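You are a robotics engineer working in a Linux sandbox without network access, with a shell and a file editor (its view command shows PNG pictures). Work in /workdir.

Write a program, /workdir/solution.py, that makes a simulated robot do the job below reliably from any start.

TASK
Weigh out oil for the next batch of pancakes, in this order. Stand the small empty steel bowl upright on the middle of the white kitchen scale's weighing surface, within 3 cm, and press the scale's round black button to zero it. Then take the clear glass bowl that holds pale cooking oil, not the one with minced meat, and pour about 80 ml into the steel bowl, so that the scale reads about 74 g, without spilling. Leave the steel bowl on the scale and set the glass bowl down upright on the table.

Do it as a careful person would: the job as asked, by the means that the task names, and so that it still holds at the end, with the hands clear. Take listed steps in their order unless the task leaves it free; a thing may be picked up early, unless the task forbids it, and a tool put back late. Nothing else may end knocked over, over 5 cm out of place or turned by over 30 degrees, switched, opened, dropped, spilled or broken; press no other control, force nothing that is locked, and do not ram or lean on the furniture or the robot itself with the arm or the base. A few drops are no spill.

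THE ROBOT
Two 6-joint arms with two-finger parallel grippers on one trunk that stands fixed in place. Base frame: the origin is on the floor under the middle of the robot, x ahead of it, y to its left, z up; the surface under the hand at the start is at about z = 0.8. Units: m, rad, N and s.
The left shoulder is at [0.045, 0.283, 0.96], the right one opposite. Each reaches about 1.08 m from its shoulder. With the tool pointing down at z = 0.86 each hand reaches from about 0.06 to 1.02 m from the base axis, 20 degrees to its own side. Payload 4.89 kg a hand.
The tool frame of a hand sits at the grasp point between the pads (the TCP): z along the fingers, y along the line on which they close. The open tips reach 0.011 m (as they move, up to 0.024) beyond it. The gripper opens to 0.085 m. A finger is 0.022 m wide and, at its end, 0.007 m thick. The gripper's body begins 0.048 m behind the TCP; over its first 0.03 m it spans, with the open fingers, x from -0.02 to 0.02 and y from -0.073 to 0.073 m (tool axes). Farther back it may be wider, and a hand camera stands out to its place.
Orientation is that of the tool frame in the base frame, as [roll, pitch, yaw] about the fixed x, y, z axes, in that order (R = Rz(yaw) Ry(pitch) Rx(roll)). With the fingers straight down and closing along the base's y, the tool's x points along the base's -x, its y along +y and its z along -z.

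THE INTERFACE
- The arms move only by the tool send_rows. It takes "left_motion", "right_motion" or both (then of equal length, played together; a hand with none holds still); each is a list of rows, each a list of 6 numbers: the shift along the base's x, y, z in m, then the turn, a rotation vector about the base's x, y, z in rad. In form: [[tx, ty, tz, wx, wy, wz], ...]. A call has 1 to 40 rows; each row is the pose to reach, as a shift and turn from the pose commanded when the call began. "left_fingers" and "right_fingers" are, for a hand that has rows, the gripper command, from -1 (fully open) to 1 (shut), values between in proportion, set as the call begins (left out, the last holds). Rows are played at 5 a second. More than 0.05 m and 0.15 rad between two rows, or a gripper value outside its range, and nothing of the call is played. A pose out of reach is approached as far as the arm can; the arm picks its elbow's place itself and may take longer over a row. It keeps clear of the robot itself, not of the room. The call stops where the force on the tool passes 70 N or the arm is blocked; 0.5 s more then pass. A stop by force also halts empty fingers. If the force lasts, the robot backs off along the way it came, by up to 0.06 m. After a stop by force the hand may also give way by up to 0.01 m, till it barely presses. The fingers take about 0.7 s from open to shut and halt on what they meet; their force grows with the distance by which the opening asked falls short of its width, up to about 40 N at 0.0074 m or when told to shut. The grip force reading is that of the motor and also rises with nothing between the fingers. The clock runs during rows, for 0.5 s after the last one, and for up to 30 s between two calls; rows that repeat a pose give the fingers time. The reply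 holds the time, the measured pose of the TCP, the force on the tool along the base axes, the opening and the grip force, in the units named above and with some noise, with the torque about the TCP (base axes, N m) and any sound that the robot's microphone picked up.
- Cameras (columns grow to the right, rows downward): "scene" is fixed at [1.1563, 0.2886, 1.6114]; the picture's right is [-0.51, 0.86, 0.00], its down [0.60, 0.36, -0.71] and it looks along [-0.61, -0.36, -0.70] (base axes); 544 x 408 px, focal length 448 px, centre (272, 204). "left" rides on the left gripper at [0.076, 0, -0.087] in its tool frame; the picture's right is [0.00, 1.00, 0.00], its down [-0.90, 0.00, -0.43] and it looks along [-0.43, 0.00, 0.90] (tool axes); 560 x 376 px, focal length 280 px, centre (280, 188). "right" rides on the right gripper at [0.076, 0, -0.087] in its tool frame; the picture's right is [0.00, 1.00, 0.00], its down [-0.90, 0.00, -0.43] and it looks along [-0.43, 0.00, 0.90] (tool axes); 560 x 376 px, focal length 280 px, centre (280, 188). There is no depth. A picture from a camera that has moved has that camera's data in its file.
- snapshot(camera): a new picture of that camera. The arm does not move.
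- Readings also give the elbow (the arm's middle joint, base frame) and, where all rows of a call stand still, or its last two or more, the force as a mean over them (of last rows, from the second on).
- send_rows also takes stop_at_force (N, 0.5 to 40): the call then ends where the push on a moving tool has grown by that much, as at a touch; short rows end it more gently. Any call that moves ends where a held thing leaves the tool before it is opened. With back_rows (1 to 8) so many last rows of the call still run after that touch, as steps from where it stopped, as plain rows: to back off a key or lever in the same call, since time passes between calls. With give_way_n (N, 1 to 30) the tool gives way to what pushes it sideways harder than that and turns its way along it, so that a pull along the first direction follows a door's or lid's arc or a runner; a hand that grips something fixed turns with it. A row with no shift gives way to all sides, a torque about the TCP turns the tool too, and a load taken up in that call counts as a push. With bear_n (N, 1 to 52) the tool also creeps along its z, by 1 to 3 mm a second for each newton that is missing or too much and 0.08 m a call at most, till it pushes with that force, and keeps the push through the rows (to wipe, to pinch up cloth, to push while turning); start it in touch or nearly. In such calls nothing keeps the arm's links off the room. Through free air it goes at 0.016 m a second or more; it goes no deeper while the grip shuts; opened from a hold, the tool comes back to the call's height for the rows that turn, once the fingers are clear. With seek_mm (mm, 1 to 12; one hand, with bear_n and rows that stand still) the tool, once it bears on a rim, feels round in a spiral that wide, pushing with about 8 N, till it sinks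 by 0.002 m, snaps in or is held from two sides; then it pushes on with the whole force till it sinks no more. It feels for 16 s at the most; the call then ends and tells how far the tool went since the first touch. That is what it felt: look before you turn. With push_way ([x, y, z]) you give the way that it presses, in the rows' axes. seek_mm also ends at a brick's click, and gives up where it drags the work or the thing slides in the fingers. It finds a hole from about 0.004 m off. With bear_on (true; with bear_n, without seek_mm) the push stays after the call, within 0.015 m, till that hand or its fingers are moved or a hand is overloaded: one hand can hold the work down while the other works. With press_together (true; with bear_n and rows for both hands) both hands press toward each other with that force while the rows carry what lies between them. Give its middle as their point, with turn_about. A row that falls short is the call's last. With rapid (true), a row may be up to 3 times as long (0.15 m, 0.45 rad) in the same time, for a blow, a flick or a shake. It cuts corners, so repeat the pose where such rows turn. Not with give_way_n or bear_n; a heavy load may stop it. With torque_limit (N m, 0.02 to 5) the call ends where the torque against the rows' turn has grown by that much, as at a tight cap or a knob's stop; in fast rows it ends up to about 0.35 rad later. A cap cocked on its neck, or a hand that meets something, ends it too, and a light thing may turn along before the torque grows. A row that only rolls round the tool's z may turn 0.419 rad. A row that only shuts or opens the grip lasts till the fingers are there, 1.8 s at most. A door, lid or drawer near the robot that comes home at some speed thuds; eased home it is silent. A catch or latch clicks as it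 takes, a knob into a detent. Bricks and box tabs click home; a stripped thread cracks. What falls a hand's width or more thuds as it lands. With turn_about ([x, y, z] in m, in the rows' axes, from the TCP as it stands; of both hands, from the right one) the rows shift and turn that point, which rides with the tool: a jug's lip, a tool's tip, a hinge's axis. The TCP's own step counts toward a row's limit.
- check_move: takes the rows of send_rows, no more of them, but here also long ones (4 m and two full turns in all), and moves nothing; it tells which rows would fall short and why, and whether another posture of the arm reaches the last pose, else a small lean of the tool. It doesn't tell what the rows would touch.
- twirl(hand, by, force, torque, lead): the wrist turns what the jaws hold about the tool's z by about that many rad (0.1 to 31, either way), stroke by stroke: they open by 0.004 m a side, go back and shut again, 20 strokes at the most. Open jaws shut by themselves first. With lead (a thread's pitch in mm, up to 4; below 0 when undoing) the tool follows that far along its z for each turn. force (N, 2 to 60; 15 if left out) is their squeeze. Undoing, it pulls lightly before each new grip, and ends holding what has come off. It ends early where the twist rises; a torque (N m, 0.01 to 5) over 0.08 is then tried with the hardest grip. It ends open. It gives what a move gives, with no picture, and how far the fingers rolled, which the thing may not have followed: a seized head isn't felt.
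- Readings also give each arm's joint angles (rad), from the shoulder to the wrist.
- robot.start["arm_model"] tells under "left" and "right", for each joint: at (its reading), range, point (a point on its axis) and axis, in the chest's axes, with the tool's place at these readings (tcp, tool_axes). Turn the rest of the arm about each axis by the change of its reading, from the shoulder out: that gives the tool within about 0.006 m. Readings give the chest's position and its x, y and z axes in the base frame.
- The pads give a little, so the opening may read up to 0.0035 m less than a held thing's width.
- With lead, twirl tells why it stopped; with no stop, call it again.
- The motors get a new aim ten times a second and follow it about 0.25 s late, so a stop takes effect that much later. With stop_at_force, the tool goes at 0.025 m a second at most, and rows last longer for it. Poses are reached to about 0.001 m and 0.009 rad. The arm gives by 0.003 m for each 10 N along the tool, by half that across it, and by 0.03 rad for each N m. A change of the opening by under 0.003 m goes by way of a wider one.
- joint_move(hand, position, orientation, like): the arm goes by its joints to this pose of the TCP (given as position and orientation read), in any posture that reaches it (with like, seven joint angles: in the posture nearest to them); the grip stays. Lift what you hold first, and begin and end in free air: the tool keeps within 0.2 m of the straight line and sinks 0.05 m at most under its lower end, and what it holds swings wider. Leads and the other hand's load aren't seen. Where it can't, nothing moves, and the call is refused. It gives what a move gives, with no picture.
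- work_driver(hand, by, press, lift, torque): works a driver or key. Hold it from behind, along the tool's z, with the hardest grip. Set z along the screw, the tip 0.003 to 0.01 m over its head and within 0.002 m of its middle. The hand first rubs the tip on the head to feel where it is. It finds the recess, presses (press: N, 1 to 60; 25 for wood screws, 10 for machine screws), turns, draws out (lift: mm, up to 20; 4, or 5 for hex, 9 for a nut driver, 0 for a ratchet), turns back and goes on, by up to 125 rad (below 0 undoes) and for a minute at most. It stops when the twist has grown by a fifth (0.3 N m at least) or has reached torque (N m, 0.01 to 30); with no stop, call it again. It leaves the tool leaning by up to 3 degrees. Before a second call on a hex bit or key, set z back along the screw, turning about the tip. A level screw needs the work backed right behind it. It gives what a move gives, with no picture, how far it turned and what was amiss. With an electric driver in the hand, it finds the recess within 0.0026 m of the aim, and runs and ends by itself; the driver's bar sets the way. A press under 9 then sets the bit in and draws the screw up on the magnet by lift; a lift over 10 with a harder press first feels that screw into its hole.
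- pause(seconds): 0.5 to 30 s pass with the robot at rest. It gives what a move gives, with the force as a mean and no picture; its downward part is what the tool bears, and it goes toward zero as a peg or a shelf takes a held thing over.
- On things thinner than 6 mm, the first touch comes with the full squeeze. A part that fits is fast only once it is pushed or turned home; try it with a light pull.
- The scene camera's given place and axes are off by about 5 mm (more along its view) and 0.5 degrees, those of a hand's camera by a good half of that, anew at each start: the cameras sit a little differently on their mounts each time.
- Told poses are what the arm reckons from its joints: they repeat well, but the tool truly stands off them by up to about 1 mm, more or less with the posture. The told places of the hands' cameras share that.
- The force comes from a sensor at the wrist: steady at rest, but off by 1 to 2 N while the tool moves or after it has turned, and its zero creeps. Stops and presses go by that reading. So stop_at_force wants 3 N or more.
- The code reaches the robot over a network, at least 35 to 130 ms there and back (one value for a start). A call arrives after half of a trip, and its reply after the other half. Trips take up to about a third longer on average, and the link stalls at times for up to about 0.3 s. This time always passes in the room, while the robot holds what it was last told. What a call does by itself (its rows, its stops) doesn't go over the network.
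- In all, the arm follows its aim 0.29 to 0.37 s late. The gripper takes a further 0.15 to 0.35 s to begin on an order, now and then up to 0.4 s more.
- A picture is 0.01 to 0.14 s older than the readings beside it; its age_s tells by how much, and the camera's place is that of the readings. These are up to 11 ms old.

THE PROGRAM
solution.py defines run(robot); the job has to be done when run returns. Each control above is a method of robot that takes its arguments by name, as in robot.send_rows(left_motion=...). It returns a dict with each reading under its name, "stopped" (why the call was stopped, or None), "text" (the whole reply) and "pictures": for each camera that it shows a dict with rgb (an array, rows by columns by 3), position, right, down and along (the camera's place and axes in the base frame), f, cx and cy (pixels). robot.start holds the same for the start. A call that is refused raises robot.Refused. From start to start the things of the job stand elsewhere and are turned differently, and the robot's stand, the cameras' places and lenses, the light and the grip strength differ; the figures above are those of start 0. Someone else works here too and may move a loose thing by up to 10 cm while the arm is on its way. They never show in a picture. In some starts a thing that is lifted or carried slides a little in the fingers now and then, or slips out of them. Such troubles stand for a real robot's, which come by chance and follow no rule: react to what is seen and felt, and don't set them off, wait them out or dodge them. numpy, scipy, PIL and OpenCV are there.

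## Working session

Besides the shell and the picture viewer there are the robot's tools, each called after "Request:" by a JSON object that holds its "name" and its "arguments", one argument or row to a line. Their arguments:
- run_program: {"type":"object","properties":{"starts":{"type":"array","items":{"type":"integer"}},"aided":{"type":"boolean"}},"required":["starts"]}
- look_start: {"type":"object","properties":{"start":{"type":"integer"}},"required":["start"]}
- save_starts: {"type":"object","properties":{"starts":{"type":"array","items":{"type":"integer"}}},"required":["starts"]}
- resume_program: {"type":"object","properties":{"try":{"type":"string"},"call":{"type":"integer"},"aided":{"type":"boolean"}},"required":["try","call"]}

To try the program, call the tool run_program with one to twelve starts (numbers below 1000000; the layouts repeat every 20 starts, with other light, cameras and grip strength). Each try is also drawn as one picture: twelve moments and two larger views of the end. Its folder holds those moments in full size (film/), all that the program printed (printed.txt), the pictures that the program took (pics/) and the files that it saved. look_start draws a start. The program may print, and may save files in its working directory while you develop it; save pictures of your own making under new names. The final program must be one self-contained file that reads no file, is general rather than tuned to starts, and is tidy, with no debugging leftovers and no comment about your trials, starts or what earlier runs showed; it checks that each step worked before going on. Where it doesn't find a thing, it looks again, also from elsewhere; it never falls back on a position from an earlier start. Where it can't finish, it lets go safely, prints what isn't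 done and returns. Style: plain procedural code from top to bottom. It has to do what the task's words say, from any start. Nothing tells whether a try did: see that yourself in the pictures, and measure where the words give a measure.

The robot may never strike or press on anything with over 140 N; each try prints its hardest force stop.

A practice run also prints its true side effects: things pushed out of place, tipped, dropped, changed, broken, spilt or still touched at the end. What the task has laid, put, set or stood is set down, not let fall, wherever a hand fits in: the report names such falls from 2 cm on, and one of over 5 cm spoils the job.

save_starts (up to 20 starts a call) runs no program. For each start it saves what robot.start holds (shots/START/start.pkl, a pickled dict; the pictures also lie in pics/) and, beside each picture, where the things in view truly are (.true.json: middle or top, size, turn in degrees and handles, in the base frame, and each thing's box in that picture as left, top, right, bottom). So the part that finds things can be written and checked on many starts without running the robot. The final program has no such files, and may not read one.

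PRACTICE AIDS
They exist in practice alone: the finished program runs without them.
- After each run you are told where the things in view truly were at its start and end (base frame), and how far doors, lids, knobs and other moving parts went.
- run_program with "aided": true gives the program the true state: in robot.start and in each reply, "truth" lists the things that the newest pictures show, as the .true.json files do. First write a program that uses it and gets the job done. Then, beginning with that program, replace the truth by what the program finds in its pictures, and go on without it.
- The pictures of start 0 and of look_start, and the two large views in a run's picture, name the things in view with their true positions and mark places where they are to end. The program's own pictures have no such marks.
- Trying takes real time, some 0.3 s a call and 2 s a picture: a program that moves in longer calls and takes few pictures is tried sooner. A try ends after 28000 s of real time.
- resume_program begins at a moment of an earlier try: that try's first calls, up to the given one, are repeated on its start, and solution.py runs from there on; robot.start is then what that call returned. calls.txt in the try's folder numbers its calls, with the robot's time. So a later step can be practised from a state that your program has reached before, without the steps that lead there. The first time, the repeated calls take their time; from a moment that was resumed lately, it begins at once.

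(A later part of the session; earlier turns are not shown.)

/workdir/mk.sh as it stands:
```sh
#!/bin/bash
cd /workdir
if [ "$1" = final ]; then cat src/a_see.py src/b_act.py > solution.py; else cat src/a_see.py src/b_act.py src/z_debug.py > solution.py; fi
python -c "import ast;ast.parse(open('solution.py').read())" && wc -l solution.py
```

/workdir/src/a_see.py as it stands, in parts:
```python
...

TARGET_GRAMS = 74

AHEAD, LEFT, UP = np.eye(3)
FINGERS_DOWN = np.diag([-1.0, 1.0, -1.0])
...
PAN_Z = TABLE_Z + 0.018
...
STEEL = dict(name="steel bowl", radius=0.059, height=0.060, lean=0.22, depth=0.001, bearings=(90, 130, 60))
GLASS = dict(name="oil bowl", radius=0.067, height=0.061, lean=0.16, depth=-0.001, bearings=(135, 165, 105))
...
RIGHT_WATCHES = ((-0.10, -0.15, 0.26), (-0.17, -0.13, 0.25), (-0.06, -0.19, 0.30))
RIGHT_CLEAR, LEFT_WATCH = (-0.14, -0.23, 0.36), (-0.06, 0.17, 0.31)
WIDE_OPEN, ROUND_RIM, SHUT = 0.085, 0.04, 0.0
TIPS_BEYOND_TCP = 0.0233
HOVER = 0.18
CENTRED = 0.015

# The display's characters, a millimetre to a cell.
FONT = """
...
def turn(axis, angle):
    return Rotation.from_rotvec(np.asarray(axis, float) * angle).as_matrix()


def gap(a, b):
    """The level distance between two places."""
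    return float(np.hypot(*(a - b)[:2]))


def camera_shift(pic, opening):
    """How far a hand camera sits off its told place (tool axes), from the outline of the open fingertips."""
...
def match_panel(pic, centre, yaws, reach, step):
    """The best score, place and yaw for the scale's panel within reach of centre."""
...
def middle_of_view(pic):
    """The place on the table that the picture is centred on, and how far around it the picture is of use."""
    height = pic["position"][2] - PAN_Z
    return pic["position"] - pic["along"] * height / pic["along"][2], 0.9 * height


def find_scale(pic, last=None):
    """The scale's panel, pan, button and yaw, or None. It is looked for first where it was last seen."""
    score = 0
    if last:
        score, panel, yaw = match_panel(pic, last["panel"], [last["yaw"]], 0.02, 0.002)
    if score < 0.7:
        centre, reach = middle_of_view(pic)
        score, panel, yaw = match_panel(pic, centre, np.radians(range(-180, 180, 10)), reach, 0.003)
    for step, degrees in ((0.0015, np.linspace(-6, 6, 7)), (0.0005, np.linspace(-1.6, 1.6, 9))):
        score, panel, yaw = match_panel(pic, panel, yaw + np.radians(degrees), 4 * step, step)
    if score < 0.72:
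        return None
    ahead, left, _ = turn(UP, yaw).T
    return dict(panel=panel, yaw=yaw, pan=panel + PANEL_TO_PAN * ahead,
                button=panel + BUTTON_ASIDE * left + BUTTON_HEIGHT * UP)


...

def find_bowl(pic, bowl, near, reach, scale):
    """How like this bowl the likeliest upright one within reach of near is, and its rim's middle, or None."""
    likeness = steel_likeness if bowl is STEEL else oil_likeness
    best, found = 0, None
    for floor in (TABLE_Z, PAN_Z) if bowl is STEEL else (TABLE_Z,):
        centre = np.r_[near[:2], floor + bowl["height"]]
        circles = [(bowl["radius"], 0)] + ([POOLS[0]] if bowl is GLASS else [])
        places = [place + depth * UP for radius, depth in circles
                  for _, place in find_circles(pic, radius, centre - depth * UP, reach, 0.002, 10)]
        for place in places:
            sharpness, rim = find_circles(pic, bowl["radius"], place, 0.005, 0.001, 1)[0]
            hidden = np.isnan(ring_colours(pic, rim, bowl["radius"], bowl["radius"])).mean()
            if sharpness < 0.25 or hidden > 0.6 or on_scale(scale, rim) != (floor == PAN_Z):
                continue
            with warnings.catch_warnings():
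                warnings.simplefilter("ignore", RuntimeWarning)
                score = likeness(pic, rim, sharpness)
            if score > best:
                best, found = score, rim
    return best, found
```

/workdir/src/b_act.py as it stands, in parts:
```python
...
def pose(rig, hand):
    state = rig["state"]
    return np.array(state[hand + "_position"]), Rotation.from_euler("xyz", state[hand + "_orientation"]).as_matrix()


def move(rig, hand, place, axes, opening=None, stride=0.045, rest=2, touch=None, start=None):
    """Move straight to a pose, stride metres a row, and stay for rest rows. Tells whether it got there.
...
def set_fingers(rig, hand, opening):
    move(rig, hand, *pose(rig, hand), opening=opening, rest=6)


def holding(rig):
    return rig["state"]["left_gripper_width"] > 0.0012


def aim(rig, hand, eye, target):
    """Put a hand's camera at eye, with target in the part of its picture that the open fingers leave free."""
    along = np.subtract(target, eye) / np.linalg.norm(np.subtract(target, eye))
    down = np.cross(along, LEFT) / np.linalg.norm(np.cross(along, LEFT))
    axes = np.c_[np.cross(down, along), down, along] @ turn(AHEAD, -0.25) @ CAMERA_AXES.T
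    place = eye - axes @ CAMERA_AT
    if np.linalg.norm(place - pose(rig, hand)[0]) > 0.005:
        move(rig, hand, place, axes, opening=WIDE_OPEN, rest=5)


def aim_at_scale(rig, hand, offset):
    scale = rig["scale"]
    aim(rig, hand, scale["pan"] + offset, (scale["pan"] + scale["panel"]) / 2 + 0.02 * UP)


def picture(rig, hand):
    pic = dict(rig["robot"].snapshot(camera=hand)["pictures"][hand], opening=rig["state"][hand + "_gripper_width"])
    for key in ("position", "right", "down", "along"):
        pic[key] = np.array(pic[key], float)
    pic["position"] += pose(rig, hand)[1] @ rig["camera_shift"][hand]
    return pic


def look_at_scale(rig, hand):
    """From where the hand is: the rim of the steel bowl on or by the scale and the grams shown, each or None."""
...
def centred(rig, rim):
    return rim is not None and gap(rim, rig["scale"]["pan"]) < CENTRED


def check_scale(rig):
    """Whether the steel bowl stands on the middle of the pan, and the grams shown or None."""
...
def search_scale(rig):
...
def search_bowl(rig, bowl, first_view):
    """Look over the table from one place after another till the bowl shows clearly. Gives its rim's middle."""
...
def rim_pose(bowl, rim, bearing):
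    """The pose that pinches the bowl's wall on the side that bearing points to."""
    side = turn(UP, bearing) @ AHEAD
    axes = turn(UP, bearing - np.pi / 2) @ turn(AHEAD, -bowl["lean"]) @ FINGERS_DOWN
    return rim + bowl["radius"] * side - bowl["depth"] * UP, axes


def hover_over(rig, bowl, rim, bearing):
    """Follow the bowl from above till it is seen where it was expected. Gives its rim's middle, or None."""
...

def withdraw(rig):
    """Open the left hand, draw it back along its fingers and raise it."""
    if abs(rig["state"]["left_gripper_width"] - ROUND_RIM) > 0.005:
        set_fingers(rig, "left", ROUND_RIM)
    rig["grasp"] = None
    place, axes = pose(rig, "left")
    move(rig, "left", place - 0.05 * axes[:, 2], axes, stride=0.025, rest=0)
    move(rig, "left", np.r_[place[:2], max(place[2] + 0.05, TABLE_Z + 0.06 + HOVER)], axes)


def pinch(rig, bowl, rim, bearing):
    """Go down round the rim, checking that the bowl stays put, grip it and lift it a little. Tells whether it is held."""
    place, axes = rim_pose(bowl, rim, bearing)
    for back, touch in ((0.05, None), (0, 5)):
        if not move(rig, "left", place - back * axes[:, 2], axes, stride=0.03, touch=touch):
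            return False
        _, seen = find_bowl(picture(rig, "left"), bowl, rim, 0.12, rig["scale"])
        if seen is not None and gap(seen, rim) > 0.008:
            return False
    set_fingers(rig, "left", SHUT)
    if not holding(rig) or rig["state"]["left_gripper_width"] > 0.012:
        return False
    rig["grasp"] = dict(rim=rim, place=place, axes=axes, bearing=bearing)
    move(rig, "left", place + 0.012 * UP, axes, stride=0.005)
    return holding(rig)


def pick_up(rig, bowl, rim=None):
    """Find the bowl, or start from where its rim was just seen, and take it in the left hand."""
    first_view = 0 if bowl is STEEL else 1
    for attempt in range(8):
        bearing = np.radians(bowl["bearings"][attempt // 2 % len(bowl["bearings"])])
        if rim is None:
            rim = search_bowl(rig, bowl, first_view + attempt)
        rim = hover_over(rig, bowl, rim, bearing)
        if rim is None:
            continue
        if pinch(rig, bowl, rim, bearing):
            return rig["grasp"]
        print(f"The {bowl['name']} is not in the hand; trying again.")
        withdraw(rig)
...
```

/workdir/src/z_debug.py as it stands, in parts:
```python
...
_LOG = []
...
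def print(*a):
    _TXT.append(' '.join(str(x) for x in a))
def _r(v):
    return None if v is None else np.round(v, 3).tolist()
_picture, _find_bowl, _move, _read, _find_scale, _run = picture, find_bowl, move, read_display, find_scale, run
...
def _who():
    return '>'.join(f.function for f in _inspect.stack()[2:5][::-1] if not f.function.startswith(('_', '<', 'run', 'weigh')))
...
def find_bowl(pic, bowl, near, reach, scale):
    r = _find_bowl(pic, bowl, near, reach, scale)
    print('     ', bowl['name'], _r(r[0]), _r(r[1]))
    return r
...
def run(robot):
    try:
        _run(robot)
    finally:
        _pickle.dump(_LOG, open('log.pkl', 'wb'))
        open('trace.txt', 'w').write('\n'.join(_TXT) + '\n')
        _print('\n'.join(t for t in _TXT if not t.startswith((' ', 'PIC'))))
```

View /workdir/runs/008_start6/film.png

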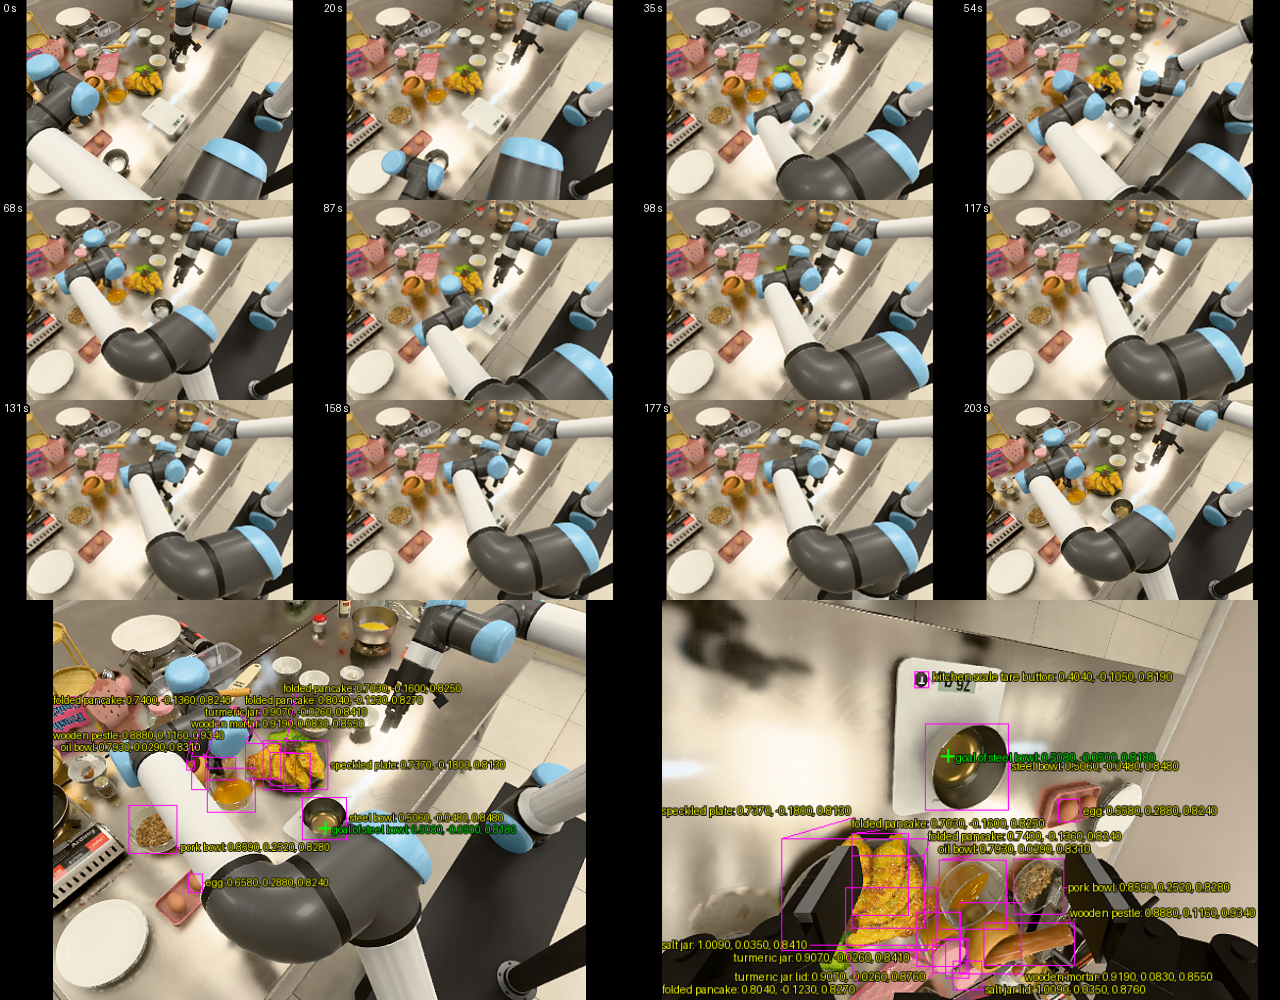

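```bash
cd /workdir; cat > dev/pourlog.py <<'E'
import sys,re,glob
for f in sorted(glob.glob('runs/'+sys.argv[1]+'/trace.txt')):
    out=[];on=False
    for l in open(f):
        if l.startswith('  mv pour left') or l.startswith('  mv pour>tilt'):
            on=True; roll=float(re.findall(r'\[([^\]]*)\]',l)[2].split(',')[0]); out.append('|%.1f:'%((3.3016-roll%6.2832)*57.3))
        elif on and 'grams' in l: out.append(l.split()[1])
        elif on and l.startswith('  mv') and 'carry' in l: on=False; out.append('| back')
    print(f.split('/')[1],' '.join(out))
E
python dev/pourlog.py '008_*'; tail -32 runs/008_start6/trace.txt | cut -c1-220 | grep -v "^      scale"
```

```text
008_start3 |25.9: 0 |28.4: 0 |30.8: 0 |33.2: 2 3 4 6 7 8 |36.1: 21 29 33 34 36 37 |38.3: 43 46 48 50 51 52 |40.1: 58 61 60 61 61 |41.1: 63 65 65 |42.0: 68 72 74 75 | back
008_start6 |25.6: 0 |28.2: 0 |30.7: 0 |33.2: 0 |35.7: 13 18 20 21 22 20 |38.2: 34 42 44 46 47 48 |40.3: 53 55 57 58 56 56 |41.6: 61 65 67 67 |42.1: 69 70 71 71 |42.7: 72 72 |42.7: 73 74 75 | back
      steel bowl 0.609000027179718 [0.506, -0.049, 0.878]
      grams 73
PIC 52 settled_reading>check_scale>look_at_scale right t 174.6
      steel bowl 0.6119999885559082 [0.506, -0.049, 0.878]
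      grams 74
PIC 53 settled_reading>check_scale>look_at_scale right t 176.7
      steel bowl 0.6050000190734863 [0.507, -0.049, 0.878]
      grams 75
  mv pour>carry left [0.509, 0.077, 1.01] True at [0.5088, 0.0772, 1.0093] [2.778, 0.004, 3.142] F [-0.1, 0.5, -4.1] T [0.07, -0.06, 0.13] w 0.0047  
  mv pour>carry left [0.509, 0.091, 0.987] True at [0.5092, 0.0909, 0.9877] [3.039, 0.0, 3.141] F [-0.1, 0.8, -4.6] T [0.02, -0.08, 0.11] w 0.0047  
  mv pour>carry left [0.509, 0.096, 0.962] True at [0.5084, 0.0969, 0.962] [-2.979, 0.003, 3.141] F [-0.1, 0.6, -4.7] T [-0.02, -0.05, 0.09] w 0.0047  
  mv put_back>carry left [0.743, 0.075, 0.962] True at [0.7423, 0.0758, 0.9613] [-2.981, -0.007, -2.355] F [-0.2, 0.0, -3.7] T [0.13, 0.12, 0.0] w 0.0047  
  mv put_back>carry left [0.743, 0.075, 0.887] True at [0.7429, 0.0743, 0.8877] [-2.985, 0.0, -2.355] F [0.3, 0.1, -3.2] T [0.14, 0.19, -0.01] w 0.0047  
  mv pour>put_back>set_down left [0.743, 0.075, 0.854] False at [0.7426, 0.0742, 0.8623] [-2.977, 0.002, -2.356] F [0.4, -0.3, -1.8] T [0.12, 0.13, -0.01] w 0.0037 stopped in row 2 (left hand): the force on the tool chan
  mv set_down>withdraw>set_fingers left [0.743, 0.074, 0.862] True at [0.7426, 0.0744, 0.8623] [-2.977, 0.002, -2.356] F [-0.3, 0.1, 0.1] T [-0.02, -0.04, 0.02] w 0.04  
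  mv put_back>set_down>withdraw left [0.737, 0.08, 0.912] True at [0.7363, 0.0801, 0.9114] [-2.977, 0.002, -2.356] F [0.3, 0.1, -1.0] T [-0.03, 0.03, 0.01] w 0.04  
  mv put_back>set_down>withdraw left [0.743, 0.074, 1.04] True at [0.7431, 0.0747, 1.0406] [-2.977, 0.002, -2.356] F [0.0, 0.2, -0.4] T [-0.03, -0.01, -0.01] w 0.04  
  mv pour>hover_over left [0.743, 0.075, 1.042] True at [0.7431, 0.0748, 1.0413] [-2.986, 0.002, -2.356] F [0.2, 0.3, -0.7] T [-0.05, 0.02, 0.0] w 0.04  
PIC 54 pour>hover_over left t 198.6
      oil bowl 1.302 [0.794, 0.028, 0.861]
PIC 55 check_scale>look_at_scale right t 198.6
      steel bowl 0.609000027179718 [0.506, -0.049, 0.878]
      grams 76
PIC 56 check_scale>look_at_scale right t 198.6
      steel bowl 0.6119999885559082 [0.506, -0.049, 0.878]
      grams 76
Done: 76
  mv aim_at_scale>aim right [0.446, -0.225, 1.111] True at [0.4458, -0.2241, 1.1112] [2.577, 0.087, -3.034] F [1.4, -0.6, 0.4] T [0.09, 0.18, -0.02] w 0.0849  
```

```bash
cd /workdir; python - <<'E'
s=open('src/a_see.py').read()
a=s.index('def find_scale'); b=s.index('    for step, degrees in')
s=s[:a]+'''def find_scale(pic, last=None):
    """The scale's panel, pan, button and yaw, or None. With last, it is looked for around that place only."""
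    if last is None:
        centre, reach = middle_of_view(pic)
        score, panel, yaw = match_panel(pic, centre, np.radians(range(-180, 180, 10)), reach, 0.003)
    else:
        score, panel, yaw = match_panel(pic, last["panel"], last["yaw"] + np.radians(range(-40, 41, 10)), 0.14, 0.003)
'''+s[b:]
s=s.replace('''TARGET_GRAMS = 74
''','''TARGET_GRAMS = 74
STEPS = ("stand the steel bowl on the scale", "zero the scale", "pour the oil", "stand the glass bowl on the table")
''').replace('CENTRED = 0.015\n','CENTRED = 0.015\nFIRST_TILT, LAST_TILT = 24, 55\n')
open('src/a_see.py','w').write(s)
s=open('src/b_act.py').read()
s=s.replace("pose(rig, hand)[0]) > 0.005:\n        move(rig, hand, place, axes, opening=WIDE_OPEN","pose(rig, hand)[0]) > 0.01:\n        move(rig, hand, place, axes, opening=WIDE_OPEN")
a=s.index('def withdraw')
s=s[:a]+'''def withdraw(rig):
    """Let go of what the left hand holds, draw it back along its fingers and raise it."""
    if rig["grasp"] and holding(rig):
        set_fingers(rig, "left", ROUND_RIM)
    rig["grasp"] = None
    place, axes = pose(rig, "left")
    move(rig, "left", place - 0.05 * axes[:, 2], axes, stride=0.025, rest=0)
    move(rig, "left", np.r_[place[:2], max(place[2] + 0.05, PAN_Z + 0.045 + HOVER)], axes)


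def pinch(rig, bowl, rim, bearing, wary):
    """Go down round the rim while the bowl stays put, grip it and lift it a little. Tells whether it is held.

    The fingers hide much of the bowl on the way. If wary, losing sight of it counts as its having moved.
    """
    place, axes = rim_pose(bowl, rim, bearing)
    for back, touch in ((0.05, None), (0, 5)):
        if not move(rig, "left", place - back * axes[:, 2], axes, stride=0.03, touch=touch):
            return False
        _, seen = find_bowl(picture(rig, "left"), bowl, rim, 0.12, rig["scale"])
        if (wary and back > 0) if seen is None else gap(seen, rim) > 0.008:
            return False
    set_fingers(rig, "left", SHUT)
    rig["grasp"] = dict(rim=rim, place=place, axes=axes, bearing=bearing)
    if not holding(rig) or rig["state"]["left_gripper_width"] > 0.012:
        return False
    move(rig, "left", place + 0.012 * UP, axes, stride=0.005)
    return holding(rig)


def pick_up(rig, bowl, rim=None):
    """Find the bowl, or start from where its rim was just seen, and take it in the left hand."""
    first_view = 0 if bowl is STEEL else 1
    for attempt in range(8):
        bearing = np.radians(bowl["bearings"][attempt // 2 % len(bowl["bearings"])])
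        if rim is None:
            rim = search_bowl(rig, bowl, first_view + attempt)
        rim = hover_over(rig, bowl, rim, bearing)
        if rim is None:
            continue
        if pinch(rig, bowl, rim, bearing, wary=attempt % 2 == 0):
            return rig["grasp"]
        print(f"The {bowl['name']} is not in the hand; looking again.")
        withdraw(rig)
    raise RuntimeError(f"the {bowl['name']} could not be picked up")


def carry(rig, poses, stride):
    """Carry what is held through poses. Tells whether it got there, still in the hand."""
    return all(holding(rig) and move(rig, "left", *goal, stride=stride, rest=1) for goal in poses) and holding(rig)


def set_down(rig, place, axes):
    """Lower what is held till it stands, and let go. It stands near place, or higher if it slid in the fingers."""
    for _ in range(3):
        if not holding(rig):
            break
        before = pose(rig, "left")[0][2]
        move(rig, "left", place - 0.025 * UP, axes, stride=0.003, rest=0, touch=4)
        after = pose(rig, "left")[0][2]
        if after < place[2] + 0.004 or before - after < 0.002:
            break
    withdraw(rig)


def put_back(rig):
    """Set what is held down where it was taken from, and raise the hand."""
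    if rig["grasp"]:
        place, axes = rig["grasp"]["place"], rig["grasp"]["axes"]
        height = max(pose(rig, "left")[0][2], place[2] + 0.025)
        carry(rig, [(np.r_[place[:2], height], axes), (place + 0.025 * UP, axes)], 0.015)
        set_down(rig, place, axes)


# The steps of the job

def carry_to_pan(rig, grasp):
    """Carry the steel bowl low along the front of the table to the pan. Gives the place to set it down, or None."""
    to_hand = grasp["place"] - grasp["rim"]
    height = PAN_Z + STEEL["height"] + 0.018
    x, y, _ = grasp["rim"]
    way = [(x, y), (min(x, rig["scale"]["pan"][0]), y)]
    for _ in range(3):
        pan = rig["scale"]["pan"]
        if not carry(rig, [(np.r_[point, height] + to_hand, grasp["axes"]) for point in way + [pan[:2]]], 0.02):
            break
        rig["scale"] = find_scale(picture(rig, "right"), rig["scale"]) or rig["scale"]
        if gap(rig["scale"]["pan"], pan) < 0.008:
            return pan + STEEL["height"] * UP + to_hand
        way = []
    return None


def stand_on_scale(rig):
    """Stand the steel bowl on the middle of the pan."""
    aim_at_scale(rig, "right", RIGHT_CLEAR)
    rim = None
    for _ in range(5):
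        grasp = pick_up(rig, STEEL, rim)
        place = carry_to_pan(rig, grasp)
        if place is None:
            put_back(rig)
        else:
            set_down(rig, place, grasp["axes"])
        aim_at_scale(rig, "left", LEFT_WATCH)
        rim, _ = look_at_scale(rig, "left")
        if centred(rig, rim):
            return
        print("The steel bowl is not on the middle of the pan; taking it again.")
    raise RuntimeError("the steel bowl would not stay on the middle of the pan")


def press_zero(rig):
    """Press the button, coming in low from the side while the left camera checks that nothing has moved."""
    aim_at_scale(rig, "left", LEFT_WATCH)
    button = rig["scale"]["button"]
    away = (button - rig["scale"]["pan"]) * [1, 1, 0] / gap(button, rig["scale"]["pan"])
    axes = turn(UP, np.arctan2(-away[1], -away[0])) @ FINGERS_DOWN
    touching = button + TIPS_BEYOND_TCP * UP
    pressed = False
    for out, up, touch in ((0.07, 0.11, None), (0.07, 0.012, None), (0.035, 0.012, 4), (0, 0.012, 4)):
        arrived = move(rig, "right", touching + out * away + up * UP, axes, opening=SHUT, stride=0.03, touch=touch)
        rim, _ = look_at_scale(rig, "left")
        if not arrived or not centred(rig, rim) or gap(rig["scale"]["button"], button) > 0.008:
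            break
    else:
        move(rig, "right", touching - 0.008 * UP, axes, stride=0.003, rest=1, touch=5)
        pressed = bool(rig["state"]["stopped"])
    move(rig, "right", np.r_[pose(rig, "right")[0][:2], touching[2] + 0.12], axes, stride=0.03, rest=0)
    return pressed


def pouring_pose(grasp, steel_rim, tilt):
    """The pose that holds the glass bowl's lip over the steel bowl, tilted to the right by so many degrees."""
    lip = grasp["rim"] - (GLASS["radius"] + 0.002) * turn(UP, grasp["bearing"]) @ AHEAD
    turning = turn(AHEAD, np.radians(tilt)) @ turn(UP, np.pi / 2 - grasp["bearing"])
    height = np.interp(tilt, (0, 30, 50), (0.082, 0.062, 0.045))
    return steel_rim + 0.01 * LEFT + height * UP + turning @ (grasp["place"] - lip), turning @ grasp["axes"]


def tilt_to_target(rig, grasp, steel_rim, first_tilt):
    """Tilt the glass bowl in ever smaller steps till the scale shows the target or something is amiss.

    The oil runs on for a while after each step, so near the target the reading has to settle first.
    Gives the tilt reached and the last reading.
    """
    tilt = last = 0
    while holding(rig) and tilt < LAST_TILT:
        in_place, grams = check_scale(rig)
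        if grams is None or not in_place or gap(rig["scale"]["pan"], steel_rim) > 0.01:
            break
        if grams >= TARGET_GRAMS - 1:
            return tilt, grams
        if grams > max(last, TARGET_GRAMS / 2):
            rig["state"] = rig["robot"].pause(seconds=3)
        else:
            start = pouring_pose(grasp, steel_rim, tilt)
            tilt += np.clip(0.07 * (TARGET_GRAMS - grams), 0.25, 2.5) if tilt else first_tilt
            move(rig, "left", *pouring_pose(grasp, steel_rim, tilt), stride=0.01, rest=18, start=start)
        last = max(last, grams)
    return tilt, last


def pour(rig, first_tilt):
    """Take the glass bowl, pour from it and stand it where it was. Gives the tilt reached."""
    grasp = pick_up(rig, GLASS)
    steel_rim = rig["scale"]["pan"] + STEEL["height"] * UP
    tilt = 0
    if carry(rig, [(grasp["place"] + 0.1 * UP, grasp["axes"]), pouring_pose(grasp, steel_rim, 0)], 0.015):
        tilt, grams = tilt_to_target(rig, grasp, steel_rim, first_tilt)
        carry(rig, [pouring_pose(grasp, steel_rim, back) for back in (30, 15, 0) if back < tilt], 0.015)
        if grams >= TARGET_GRAMS - 1:
            rig["undone"] = STEPS[3:]
    if not holding(rig):
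        print("The oil bowl has left the hand; looking for it.")
    put_back(rig)
    if hover_over(rig, GLASS, grasp["rim"], grasp["bearing"]) is None:
        search_bowl(rig, GLASS, 1)
    if tilt >= LAST_TILT:
        raise RuntimeError("too little oil reached the steel bowl")
    return tilt


def weigh_out(rig):
    """Look at the scale and do the first step that does not hold, till all of them hold. Gives the grams shown."""
    rig["scale"] = search_scale(rig)
    stand_on_scale(rig)
    zeroed, tilt = False, 0
    for _ in range(12):
        in_place, grams = check_scale(rig)
        poured = tilt > 0
        if not in_place:
            print("The steel bowl is not on the middle of the pan; taking it again.")
            rig["undone"] = STEPS
            stand_on_scale(rig)
            zeroed = poured
        elif not poured and not (zeroed and grams == 0):
            rig["undone"] = STEPS[1:]
            zeroed = press_zero(rig)
        elif grams is None:
            raise RuntimeError("the display could not be read")
        elif grams < TARGET_GRAMS - 3:
            rig["undone"] = STEPS[2:]
            tilt = max(tilt, pour(rig, max(FIRST_TILT, tilt - 4)))
        else:
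            return grams
    raise RuntimeError("a step failed again and again")


def run(robot):
    start = robot.start
    shifts = {hand: camera_shift(start["pictures"][hand], start[hand + "_gripper_width"]) for hand in ("left", "right")}
    rig = dict(robot=robot, state=start, camera_shift=shifts, scale=None, grasp=None, watches=RIGHT_WATCHES, undone=STEPS)
    try:
        grams = weigh_out(rig)
        if grams > 1.1 * TARGET_GRAMS:
            print(f"Not done as asked: the scale reads {grams} g, not about {TARGET_GRAMS} g.")
        else:
            print(f"Done: the scale reads {grams} g.")
    except (RuntimeError, robot.Refused) as reason:
        put_back(rig)
        print(f"Stopped because {reason}. Not done: {'; '.join(rig['undone'])}.")
    if rig["scale"]:
        aim_at_scale(rig, "right", RIGHT_CLEAR)
'''
open('src/b_act.py','w').write(s)
s=open('src/z_debug.py').read()
a=s.index('def picture'); b=s.index('def find_bowl')
s=s[:a]+'''class _Spy:
    def __init__(self, robot):
        self.__dict__['r'] = robot
    def __getattr__(self, name):
        return getattr(self.r, name)
    def snapshot(self, **k):
        out = self.r.snapshot(**k)
        _TRUTH.update({t['name']: t for t in out.get('truth') or []})
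        _SEEN[:] = [t['name'] for t in out.get('truth') or []]
        return out
_TRUTH, _SEEN = {}, []
def picture(rig, hand):
    pic = _picture(rig, hand)
    _LOG.append(dict(tag='%d %s' % (len(_LOG), _who()), cam=hand, pic=pic, pose=pose(rig, hand), left=pose(rig, 'left'), held=rig['grasp'], truth=dict(_TRUTH), seen=list(_SEEN)))
    s = ''
    p, R = pose(rig, 'left')
    for n in ('steel bowl', 'oil bowl'):
        if n in _SEEN:
            t = _TRUTH[n]
            s += ' | %s %s t%s y%s' % (n[:3], t['centre'], t['tilt'], t['yaw'])
            loc = R.T @ (np.array(t['centre']) - p)
            if rig['grasp'] and np.linalg.norm(loc) < 0.1: s += ' in-hand %s' % np.round(loc * 1000)
    print('PIC', _LOG[-1]['tag'], hand, 't', rig['state']['time'], s)
    return pic
'''+s[b:].replace('_run(robot)','_run(_Spy(robot))').replace("_r(r[0])","round(float(r[0]), 2)")
open('src/z_debug.py','w').write(s)
E
sed -i "s/l.startswith('  mv pour left') or l.startswith('  mv pour>tilt')/'tilt_to_target left' in l/" dev/pourlog.py; ./mk.sh
```

```text
729 solution.py
```

Request:
{"name": "run_program", "arguments": {
  "starts": [0,7,12,19,10,11,13,14],
  "aided": true
}}

```text
start 0: the program ran to its end; ended at 206 s after 96 calls; force stops 0; side effects: none; picture: runs/009_start0/film.png
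truly, at the start (base frame, m): steel bowl middle [0.495, 0.3, 0.83], turned -83.0 degrees; kitchen scale pan top [0.558, 0.0, 0.818], turned -90.0 degrees; kitchen scale tare button middle [0.454, -0.055, 0.819], slid to -0.0 (shut 0.0, open 0.002); oil bowl middle [0.751, 0.115, 0.831], turned -93.0 degrees; front steel table top [0.843, -0.3, 0.8], turned -90.0 degrees; egg middle [0.708, 0.338, 0.824], turned -103.0 degrees; folded pancake middle [0.745, -0.168, 0.827]; kitchen scale middle [0.54, 0.0, 0.809], turned -90.0 degrees; egg tray middle [0.705, 0.365, 0.811], turned -90.0 degrees; egg middle [0.708, 0.408, 0.824], turned -103.0 degrees; folded pancake middle [0.753, -0.11, 0.825]; mint leaf middle [0.793, -0.174, 0.834], turned 167.0 degrees; mint leaf middle [0.805, -0.208, 0.829], turned -14.0 degrees; herb leaf middle [0.809, -0.212, 0.828], turned -83.0 degrees; rice bowl middle [0.715, -0.43, 0.827], turned -90.0 degrees
truly, at the end (base frame, m): steel bowl middle [0.558, 0.001, 0.848], turned -83.0 degrees; kitchen scale pan top [0.558, 0.0, 0.818], turned -90.0 degrees; kitchen scale tare button middle [0.454, -0.055, 0.819], slid to -0.0 (shut 0.0, open 0.002); oil bowl middle [0.756, 0.115, 0.831], turned -90.0 degrees; wooden pestle middle [0.938, 0.166, 0.934], turned -126.0 degrees; egg middle [0.708, 0.338, 0.824], turned -103.0 degrees; egg tray middle [0.705, 0.365, 0.811], turned -90.0 degrees; wooden mortar middle [0.969, 0.133, 0.855], turned -90.0 degrees; kitchen scale middle [0.54, 0.0, 0.809], turned -90.0 degrees; turmeric jar lid middle [0.957, 0.024, 0.876], turned -76.0 degrees; egg middle [0.708, 0.408, 0.824], turned -103.0 degrees; pork bowl middle [0.909, 0.302, 0.828], turned -90.0 degrees; folded pancake middle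 [0.79, -0.086, 0.824]; folded pancake middle [0.854, -0.073, 0.827]; folded pancake middle [0.753, -0.11, 0.825]; turmeric jar middle [0.957, 0.024, 0.841], turned -76.0 degrees
truly, parts that move: kitchen scale tare button slides from 0 (shut) to 2 (open) mm: -0 at the start, -0 to 1.5 on the way, -0 at the end
Done: the scale reads 75 g.

start 7: the program ran to its end; ended at 194 s after 95 calls; force stops 0; side effects: none; picture: runs/009_start7/film.png
truly, at the start (base frame, m): steel bowl middle [0.647, 0.178, 0.83], turned 80.0 degrees; kitchen scale pan top [0.558, 0.0, 0.818], turned -90.0 degrees; kitchen scale tare button middle [0.454, -0.055, 0.819], slid to -0.0 (shut 0.0, open 0.002); oil bowl middle [0.839, 0.079, 0.831], turned -90.0 degrees; front steel table top [0.843, -0.3, 0.8], turned -90.0 degrees; folded pancake middle [0.745, -0.168, 0.827]; egg middle [0.708, 0.338, 0.824], turned -103.0 degrees; kitchen scale middle [0.54, 0.0, 0.809], turned -90.0 degrees; rice bowl middle [0.715, -0.43, 0.827], turned -90.0 degrees; mint leaf middle [0.793, -0.174, 0.834], turned 167.0 degrees; folded pancake middle [0.753, -0.11, 0.825]; mint leaf middle [0.805, -0.208, 0.829], turned -14.0 degrees; herb leaf middle [0.809, -0.212, 0.828], turned -83.0 degrees; egg tray middle [0.705, 0.365, 0.811], turned -90.0 degrees; egg middle [0.708, 0.408, 0.824], turned -103.0 degrees; sauce bowl middle [0.827, -0.3, 0.83], turned -90.0 degrees
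truly, at the end (base frame, m): steel bowl middle [0.557, -0.005, 0.848], turned 78.0 degrees; kitchen scale pan top [0.558, 0.0, 0.818], turned -90.0 degrees; kitchen scale tare button middle [0.454, -0.055, 0.819], slid to -0.0 (shut 0.0, open 0.002); oil bowl middle [0.841, 0.079, 0.831], turned -89.0 degrees; front steel table top [0.843, -0.3, 0.8], turned -90.0 degrees; wooden pestle middle [0.938, 0.166, 0.934], turned -126.0 degrees; turmeric jar lid middle [0.957, 0.024, 0.876], turned -76.0 degrees; wooden mortar middle [0.969, 0.133, 0.855], turned -90.0 degrees; turmeric jar middle [0.957, 0.024, 0.841], turned -76.0 degrees; folded pancake middle [0.854, -0.073, 0.827]; folded pancake middle [0.79, -0.086, 0.824]; pork bowl middle [0.909, 0.302, 0.828], turned -90.0 degrees; salt jar lid middle [1.059, 0.085, 0.876], turned -48.0 degrees; egg middle [0.708, 0.338, 0.824], turned -103.0 degrees; folded pancake middle [0.753, -0.11, 0.825]; salt jar middle [1.059, 0.085, 0.841], turned -48.0 degrees
truly, parts that move: kitchen scale tare button slides from 0 (shut) to 2 (open) mm: -0 at the start, -0 to 1.6 on the way, -0 at the end
Done: the scale reads 75 g.

start 12: the program ran to its end; ended at 203 s after 96 calls; force stops 0; side effects: none; picture: runs/009_start12/film.png
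truly, at the start (base frame, m): steel bowl middle [0.515, 0.382, 0.83], turned 29.0 degrees; kitchen scale pan top [0.558, -0.05, 0.818], turned -90.0 degrees; kitchen scale tare button middle [0.454, -0.105, 0.819], slid to -0.0 (shut 0.0, open 0.002); oil bowl middle [0.839, 0.029, 0.831], turned -90.0 degrees; front steel table top [0.844, -0.35, 0.8], turned -90.0 degrees; kitchen scale middle [0.54, -0.05, 0.809], turned -90.0 degrees; folded pancake middle [0.745, -0.218, 0.827]; folded pancake middle [0.753, -0.16, 0.825]; folded pancake middle [0.79, -0.135, 0.824]; mint leaf middle [0.793, -0.224, 0.834], turned 167.0 degrees; speckled plate middle [0.787, -0.18, 0.813], turned -90.0 degrees; egg middle [0.708, 0.288, 0.824], turned -103.0 degrees; mint leaf middle [0.805, -0.258, 0.829], turned -14.0 degrees; herb leaf middle [0.809, -0.262, 0.828], turned -83.0 degrees; perilla leaf middle [0.83, -0.205, 0.824], turned 37.0 degrees; perilla leaf middle [0.832, -0.236, 0.828], turned -17.0 degrees
truly, at the end (base frame, m): steel bowl middle [0.559, -0.054, 0.848], turned 27.0 degrees; kitchen scale pan top [0.558, -0.05, 0.818], turned -90.0 degrees; kitchen scale tare button middle [0.454, -0.105, 0.819], slid to -0.0 (shut 0.0, open 0.002); oil bowl middle [0.845, 0.031, 0.831], turned -86.0 degrees; front steel table top [0.844, -0.35, 0.8], turned -90.0 degrees; wooden pestle middle [0.938, 0.116, 0.934], turned -126.0 degrees; turmeric jar lid middle [0.957, -0.026, 0.876], turned -76.0 degrees; wooden mortar middle [0.969, 0.083, 0.855], turned -90.0 degrees; turmeric jar middle [0.957, -0.026, 0.841], turned -76.0 degrees; folded pancake middle [0.854, -0.123, 0.827]; folded pancake middle [0.79, -0.135, 0.824]; pork bowl middle [0.909, 0.252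, 0.828], turned -90.0 degrees; salt jar lid middle [1.059, 0.035, 0.876], turned -48.0 degrees; egg middle [0.708, 0.288, 0.824], turned -103.0 degrees; folded pancake middle [0.753, -0.16, 0.825]; salt jar middle [1.059, 0.035, 0.841], turned -48.0 degrees
truly, parts that move: kitchen scale tare button slides from 0 (shut) to 2 (open) mm: -0 at the start, -0 to 1.5 on the way, -0 at the end
Done: the scale reads 75 g.

start 19: the program ran to its end; ended at 219 s after 105 calls; force stops 0; side effects: none; picture: runs/009_start19/film.png
truly, at the start (base frame, m): steel bowl middle [0.524, 0.275, 0.83], turned 165.0 degrees; kitchen scale pan top [0.508, 0.0, 0.818], turned -90.0 degrees; kitchen scale tare button middle [0.404, -0.055, 0.819], slid to -0.0 (shut 0.0, open 0.002); oil bowl middle [0.705, 0.126, 0.831], turned 91.0 degrees; front steel table top [0.793, -0.3, 0.8], turned -90.0 degrees; folded pancake middle [0.695, -0.168, 0.827]; mint leaf middle [0.743, -0.174, 0.834], turned 167.0 degrees; folded pancake middle [0.703, -0.11, 0.825]; mint leaf middle [0.755, -0.208, 0.829], turned -14.0 degrees; herb leaf middle [0.759, -0.212, 0.828], turned -83.0 degrees; herb leaf middle [0.781, -0.214, 0.829], turned -49.0 degrees; perilla leaf middle [0.782, -0.186, 0.828], turned -17.0 degrees; speckled plate middle [0.737, -0.13, 0.813], turned -90.0 degrees; folded pancake middle [0.74, -0.086, 0.824]; perilla leaf middle [0.78, -0.155, 0.824], turned 37.0 degrees; herb leaf middle [0.8, -0.171, 0.826], turned -28.0 degrees
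truly, at the end (base frame, m): steel bowl middle [0.509, 0.002, 0.848], turned 166.0 degrees; kitchen scale pan top [0.508, 0.0, 0.818], turned -90.0 degrees; kitchen scale tare button middle [0.404, -0.055, 0.819], slid to -0.0 (shut 0.0, open 0.002); oil bowl middle [0.71, 0.126, 0.831], turned 96.0 degrees; wooden pestle middle [0.888, 0.166, 0.934], turned -126.0 degrees; egg middle [0.658, 0.338, 0.824], turned -103.0 degrees; egg tray middle [0.655, 0.365, 0.811], turned -90.0 degrees; wooden mortar middle [0.919, 0.133, 0.855], turned -90.0 degrees; egg middle [0.658, 0.408, 0.824], turned -103.0 degrees; pork bowl middle [0.859, 0.302, 0.828], turned -90.0 degrees; turmeric jar lid middle [0.907, 0.024, 0.876], turned -76.0 degrees; kitchen scale middle [0.49, 0.0, 0.809], turned -90.0 degrees; folded pancake middle [0.74, -0.086, 0.824]; folded pancake middle [0.804, -0.073, 0.827]; folded pancake middle [0.703, -0.11, 0.825]; turmeric jar middle [0.907, 0.024, 0.841], turned -76.0 degrees
truly, parts that move: kitchen scale tare button slides from 0 (shut) to 2 (open) mm: -0 at the start, -0 to 1.5 on the way, -0 at the end
Done: the scale reads 75 g.

start 10: the program ran to its end; ended at 200 s after 98 calls; force stops 0; side effects: none; picture: runs/009_start10/film.png
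truly, at the start (base frame, m): steel bowl middle [0.422, 0.209, 0.83], turned 60.0 degrees; kitchen scale pan top [0.508, -0.05, 0.818], turned -90.0 degrees; kitchen scale tare button middle [0.404, -0.105, 0.819], slid to -0.0 (shut 0.0, open 0.002); oil bowl middle [0.789, 0.029, 0.831], turned -90.0 degrees; front steel table top [0.793, -0.35, 0.8], turned -90.0 degrees; egg middle [0.658, 0.288, 0.824], turned -103.0 degrees; egg tray middle [0.655, 0.315, 0.811], turned -90.0 degrees; egg middle [0.658, 0.358, 0.824], turned -103.0 degrees; folded pancake middle [0.695, -0.218, 0.827]; kitchen scale middle [0.49, -0.05, 0.809], turned -90.0 degrees; folded pancake middle [0.703, -0.16, 0.825]; mint leaf middle [0.743, -0.224, 0.834], turned 167.0 degrees; folded pancake middle [0.74, -0.136, 0.824]; speckled plate middle [0.737, -0.18, 0.813], turned -90.0 degrees; mint leaf middle [0.755, -0.258, 0.829], turned -14.0 degrees; herb leaf middle [0.759, -0.262, 0.828], turned -83.0 degrees
truly, at the end (base frame, m): steel bowl middle [0.51, -0.051, 0.848], turned 60.0 degrees; kitchen scale pan top [0.508, -0.05, 0.818], turned -90.0 degrees; kitchen scale tare button middle [0.404, -0.105, 0.819], slid to -0.0 (shut 0.0, open 0.002); oil bowl middle [0.793, 0.031, 0.831], turned -87.0 degrees; front steel table top [0.793, -0.35, 0.8], turned -90.0 degrees; wooden pestle middle [0.888, 0.116, 0.934], turned -126.0 degrees; turmeric jar lid middle [0.907, -0.026, 0.876], turned -76.0 degrees; wooden mortar middle [0.919, 0.083, 0.855], turned -90.0 degrees; turmeric jar middle [0.907, -0.026, 0.841], turned -76.0 degrees; folded pancake middle [0.804, -0.123, 0.827]; folded pancake middle [0.74, -0.136, 0.824]; pork bowl middle [0.859, 0.252, 0.828], turned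 -90.0 degrees; salt jar lid middle [1.009, 0.035, 0.876], turned -48.0 degrees; egg middle [0.658, 0.288, 0.824], turned -103.0 degrees; folded pancake middle [0.703, -0.16, 0.825]; salt jar middle [1.009, 0.035, 0.841], turned -48.0 degrees
truly, parts that move: kitchen scale tare button slides from 0 (shut) to 2 (open) mm: -0 at the start, -0 to 1.5 on the way, -0 at the end
Done: the scale reads 74 g.

start 11: the program ran to its end; ended at 194 s after 94 calls; force stops 0; side effects: none; picture: runs/009_start11/film.png
truly, at the start (base frame, m): steel bowl middle [0.398, 0.334, 0.83], turned 164.0 degrees; kitchen scale pan top [0.508, 0.0, 0.818], turned -90.0 degrees; kitchen scale tare button middle [0.404, -0.055, 0.819], slid to -0.0 (shut 0.0, open 0.002); oil bowl middle [0.789, 0.079, 0.831], turned -90.0 degrees; front steel table top [0.793, -0.3, 0.8], turned -90.0 degrees; folded pancake middle [0.695, -0.168, 0.827]; folded pancake middle [0.703, -0.11, 0.825]; kitchen scale middle [0.49, 0.0, 0.809], turned -90.0 degrees; mint leaf middle [0.743, -0.174, 0.834], turned 167.0 degrees; mint leaf middle [0.755, -0.208, 0.829], turned -14.0 degrees; folded pancake middle [0.74, -0.086, 0.824]; speckled plate middle [0.737, -0.13, 0.813], turned -90.0 degrees; herb leaf middle [0.759, -0.212, 0.828], turned -83.0 degrees; perilla leaf middle [0.782, -0.186, 0.828], turned -17.0 degrees; perilla leaf middle [0.78, -0.155, 0.824], turned 37.0 degrees; herb leaf middle [0.781, -0.214, 0.829], turned -49.0 degrees
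truly, at the end (base frame, m): steel bowl middle [0.506, 0.003, 0.848], turned 163.0 degrees; kitchen scale pan top [0.508, 0.0, 0.818], turned -90.0 degrees; kitchen scale tare button middle [0.404, -0.055, 0.819], slid to -0.0 (shut 0.0, open 0.002); oil bowl middle [0.791, 0.08, 0.831], turned -89.0 degrees; front steel table top [0.793, -0.3, 0.8], turned -90.0 degrees; wooden pestle middle [0.888, 0.166, 0.934], turned -126.0 degrees; turmeric jar lid middle [0.907, 0.024, 0.876], turned -76.0 degrees; wooden mortar middle [0.919, 0.133, 0.855], turned -90.0 degrees; turmeric jar middle [0.907, 0.024, 0.841], turned -76.0 degrees; folded pancake middle [0.804, -0.073, 0.827]; folded pancake middle [0.74, -0.086, 0.824]; pork bowl middle [0.859, 0.302, 0.828], turned -90.0 degrees; salt jar lid middle [1.009, 0.085, 0.876], turned -48.0 degrees; egg middle [0.658, 0.338, 0.824], turned -103.0 degrees; folded pancake middle [0.703, -0.11, 0.825]; salt jar middle [1.009, 0.085, 0.841], turned -48.0 degrees
truly, parts that move: kitchen scale tare button slides from 0 (shut) to 2 (open) mm: -0 at the start, -0 to 1.5 on the way, -0 at the end
Done: the scale reads 74 g.

start 13: the program ran to its end; ended at 264 s after 124 calls; force stops 0; side effects: none; picture: runs/009_start13/film.png
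truly, at the start (base frame, m): steel bowl middle [0.467, 0.376, 0.83], turned -82.0 degrees; kitchen scale pan top [0.508, 0.0, 0.818], turned -90.0 degrees; kitchen scale tare button middle [0.404, -0.055, 0.819], slid to -0.0 (shut 0.0, open 0.002); oil bowl middle [0.789, 0.079, 0.831], turned -90.0 degrees; front steel table top [0.793, -0.3, 0.8], turned -90.0 degrees; folded pancake middle [0.695, -0.168, 0.827]; folded pancake middle [0.703, -0.11, 0.825]; kitchen scale middle [0.49, 0.0, 0.809], turned -90.0 degrees; mint leaf middle [0.743, -0.174, 0.834], turned 167.0 degrees; mint leaf middle [0.755, -0.208, 0.829], turned -14.0 degrees; folded pancake middle [0.74, -0.086, 0.824]; herb leaf middle [0.759, -0.212, 0.828], turned -83.0 degrees; speckled plate middle [0.737, -0.13, 0.813], turned -90.0 degrees; perilla leaf middle [0.782, -0.186, 0.828], turned -17.0 degrees; herb leaf middle [0.781, -0.214, 0.829], turned -49.0 degrees; perilla leaf middle [0.78, -0.155, 0.824], turned 37.0 degrees
truly, at the end (base frame, m): steel bowl middle [0.514, 0.001, 0.848], turned -78.0 degrees; kitchen scale pan top [0.508, 0.0, 0.818], turned -90.0 degrees; kitchen scale tare button middle [0.404, -0.055, 0.819], slid to -0.0 (shut 0.0, open 0.002); oil bowl middle [0.793, 0.08, 0.831], turned -86.0 degrees; wooden pestle middle [0.888, 0.166, 0.934], turned -126.0 degrees; turmeric jar lid middle [0.907, 0.024, 0.876], turned -76.0 degrees; wooden mortar middle [0.919, 0.133, 0.855], turned -90.0 degrees; turmeric jar middle [0.907, 0.024, 0.841], turned -76.0 degrees; folded pancake middle [0.804, -0.073, 0.827]; folded pancake middle [0.74, -0.086, 0.824]; pork bowl middle [0.859, 0.302, 0.828], turned -90.0 degrees; salt jar lid middle [1.009, 0.085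, 0.876], turned -48.0 degrees; egg middle [0.658, 0.338, 0.824], turned -103.0 degrees; folded pancake middle [0.703, -0.11, 0.825]; salt jar middle [1.009, 0.085, 0.841], turned -48.0 degrees; speckled plate middle [0.737, -0.13, 0.813], turned -90.0 degrees
truly, parts that move: kitchen scale tare button slides from 0 (shut) to 2 (open) mm: -0 at the start, -0 to 1.6 on the way, -0 at the end
The steel bowl is not in the hand; looking again.
Done: the scale reads 73 g.

start 14: the program ran to its end; ended at 225 s after 112 calls; force stops 0; side effects: none; picture: runs/009_start14/film.png
truly, at the start (base frame, m): steel bowl middle [0.435, 0.432, 0.83], turned 83.0 degrees; kitchen scale pan top [0.508, 0.0, 0.818], turned -90.0 degrees; kitchen scale tare button middle [0.404, -0.055, 0.819], slid to -0.0 (shut 0.0, open 0.002); oil bowl middle [0.789, 0.079, 0.831], turned -90.0 degrees; egg middle [0.658, 0.338, 0.824], turned -103.0 degrees; kitchen scale middle [0.49, 0.0, 0.809], turned -90.0 degrees; egg middle [0.658, 0.408, 0.824], turned -103.0 degrees; folded pancake middle [0.703, -0.11, 0.825]; folded pancake middle [0.695, -0.168, 0.827]; egg tray middle [0.655, 0.365, 0.811], turned -90.0 degrees; folded pancake middle [0.74, -0.086, 0.824]; mint leaf middle [0.743, -0.174, 0.834], turned 167.0 degrees; speckled plate middle [0.737, -0.13, 0.813], turned -90.0 degrees; mint leaf middle [0.755, -0.208, 0.829], turned -14.0 degrees; herb leaf middle [0.759, -0.212, 0.828], turned -83.0 degrees; perilla leaf middle [0.78, -0.155, 0.824], turned 37.0 degrees
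truly, at the end (base frame, m): steel bowl middle [0.51, -0.002, 0.848], turned 83.0 degrees; kitchen scale pan top [0.508, 0.0, 0.818], turned -90.0 degrees; kitchen scale tare button middle [0.404, -0.055, 0.819], slid to -0.0 (shut 0.0, open 0.002); oil bowl middle [0.795, 0.08, 0.831], turned -86.0 degrees; wooden pestle middle [0.888, 0.166, 0.934], turned -126.0 degrees; turmeric jar lid middle [0.907, 0.024, 0.876], turned -76.0 degrees; wooden mortar middle [0.919, 0.133, 0.855], turned -90.0 degrees; turmeric jar middle [0.907, 0.024, 0.841], turned -76.0 degrees; folded pancake middle [0.804, -0.073, 0.827]; folded pancake middle [0.74, -0.086, 0.824]; pork bowl middle [0.859, 0.302, 0.828], turned -90.0 degrees; salt jar lid middle [1.009, 0.085, 0.876], turned -48.0 degrees; egg middle [0.658, 0.338, 0.824], turned -103.0 degrees; folded pancake middle [0.703, -0.11, 0.825]; salt jar middle [1.009, 0.085, 0.841], turned -48.0 degrees; speckled plate middle [0.737, -0.13, 0.813], turned -90.0 degrees
truly, parts that move: kitchen scale tare button slides from 0 (shut) to 2 (open) mm: -0 at the start, -0 to 1.5 on the way, -0 at the end
The steel bowl is not in the hand; looking again.
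Done: the scale reads 75 g.
```

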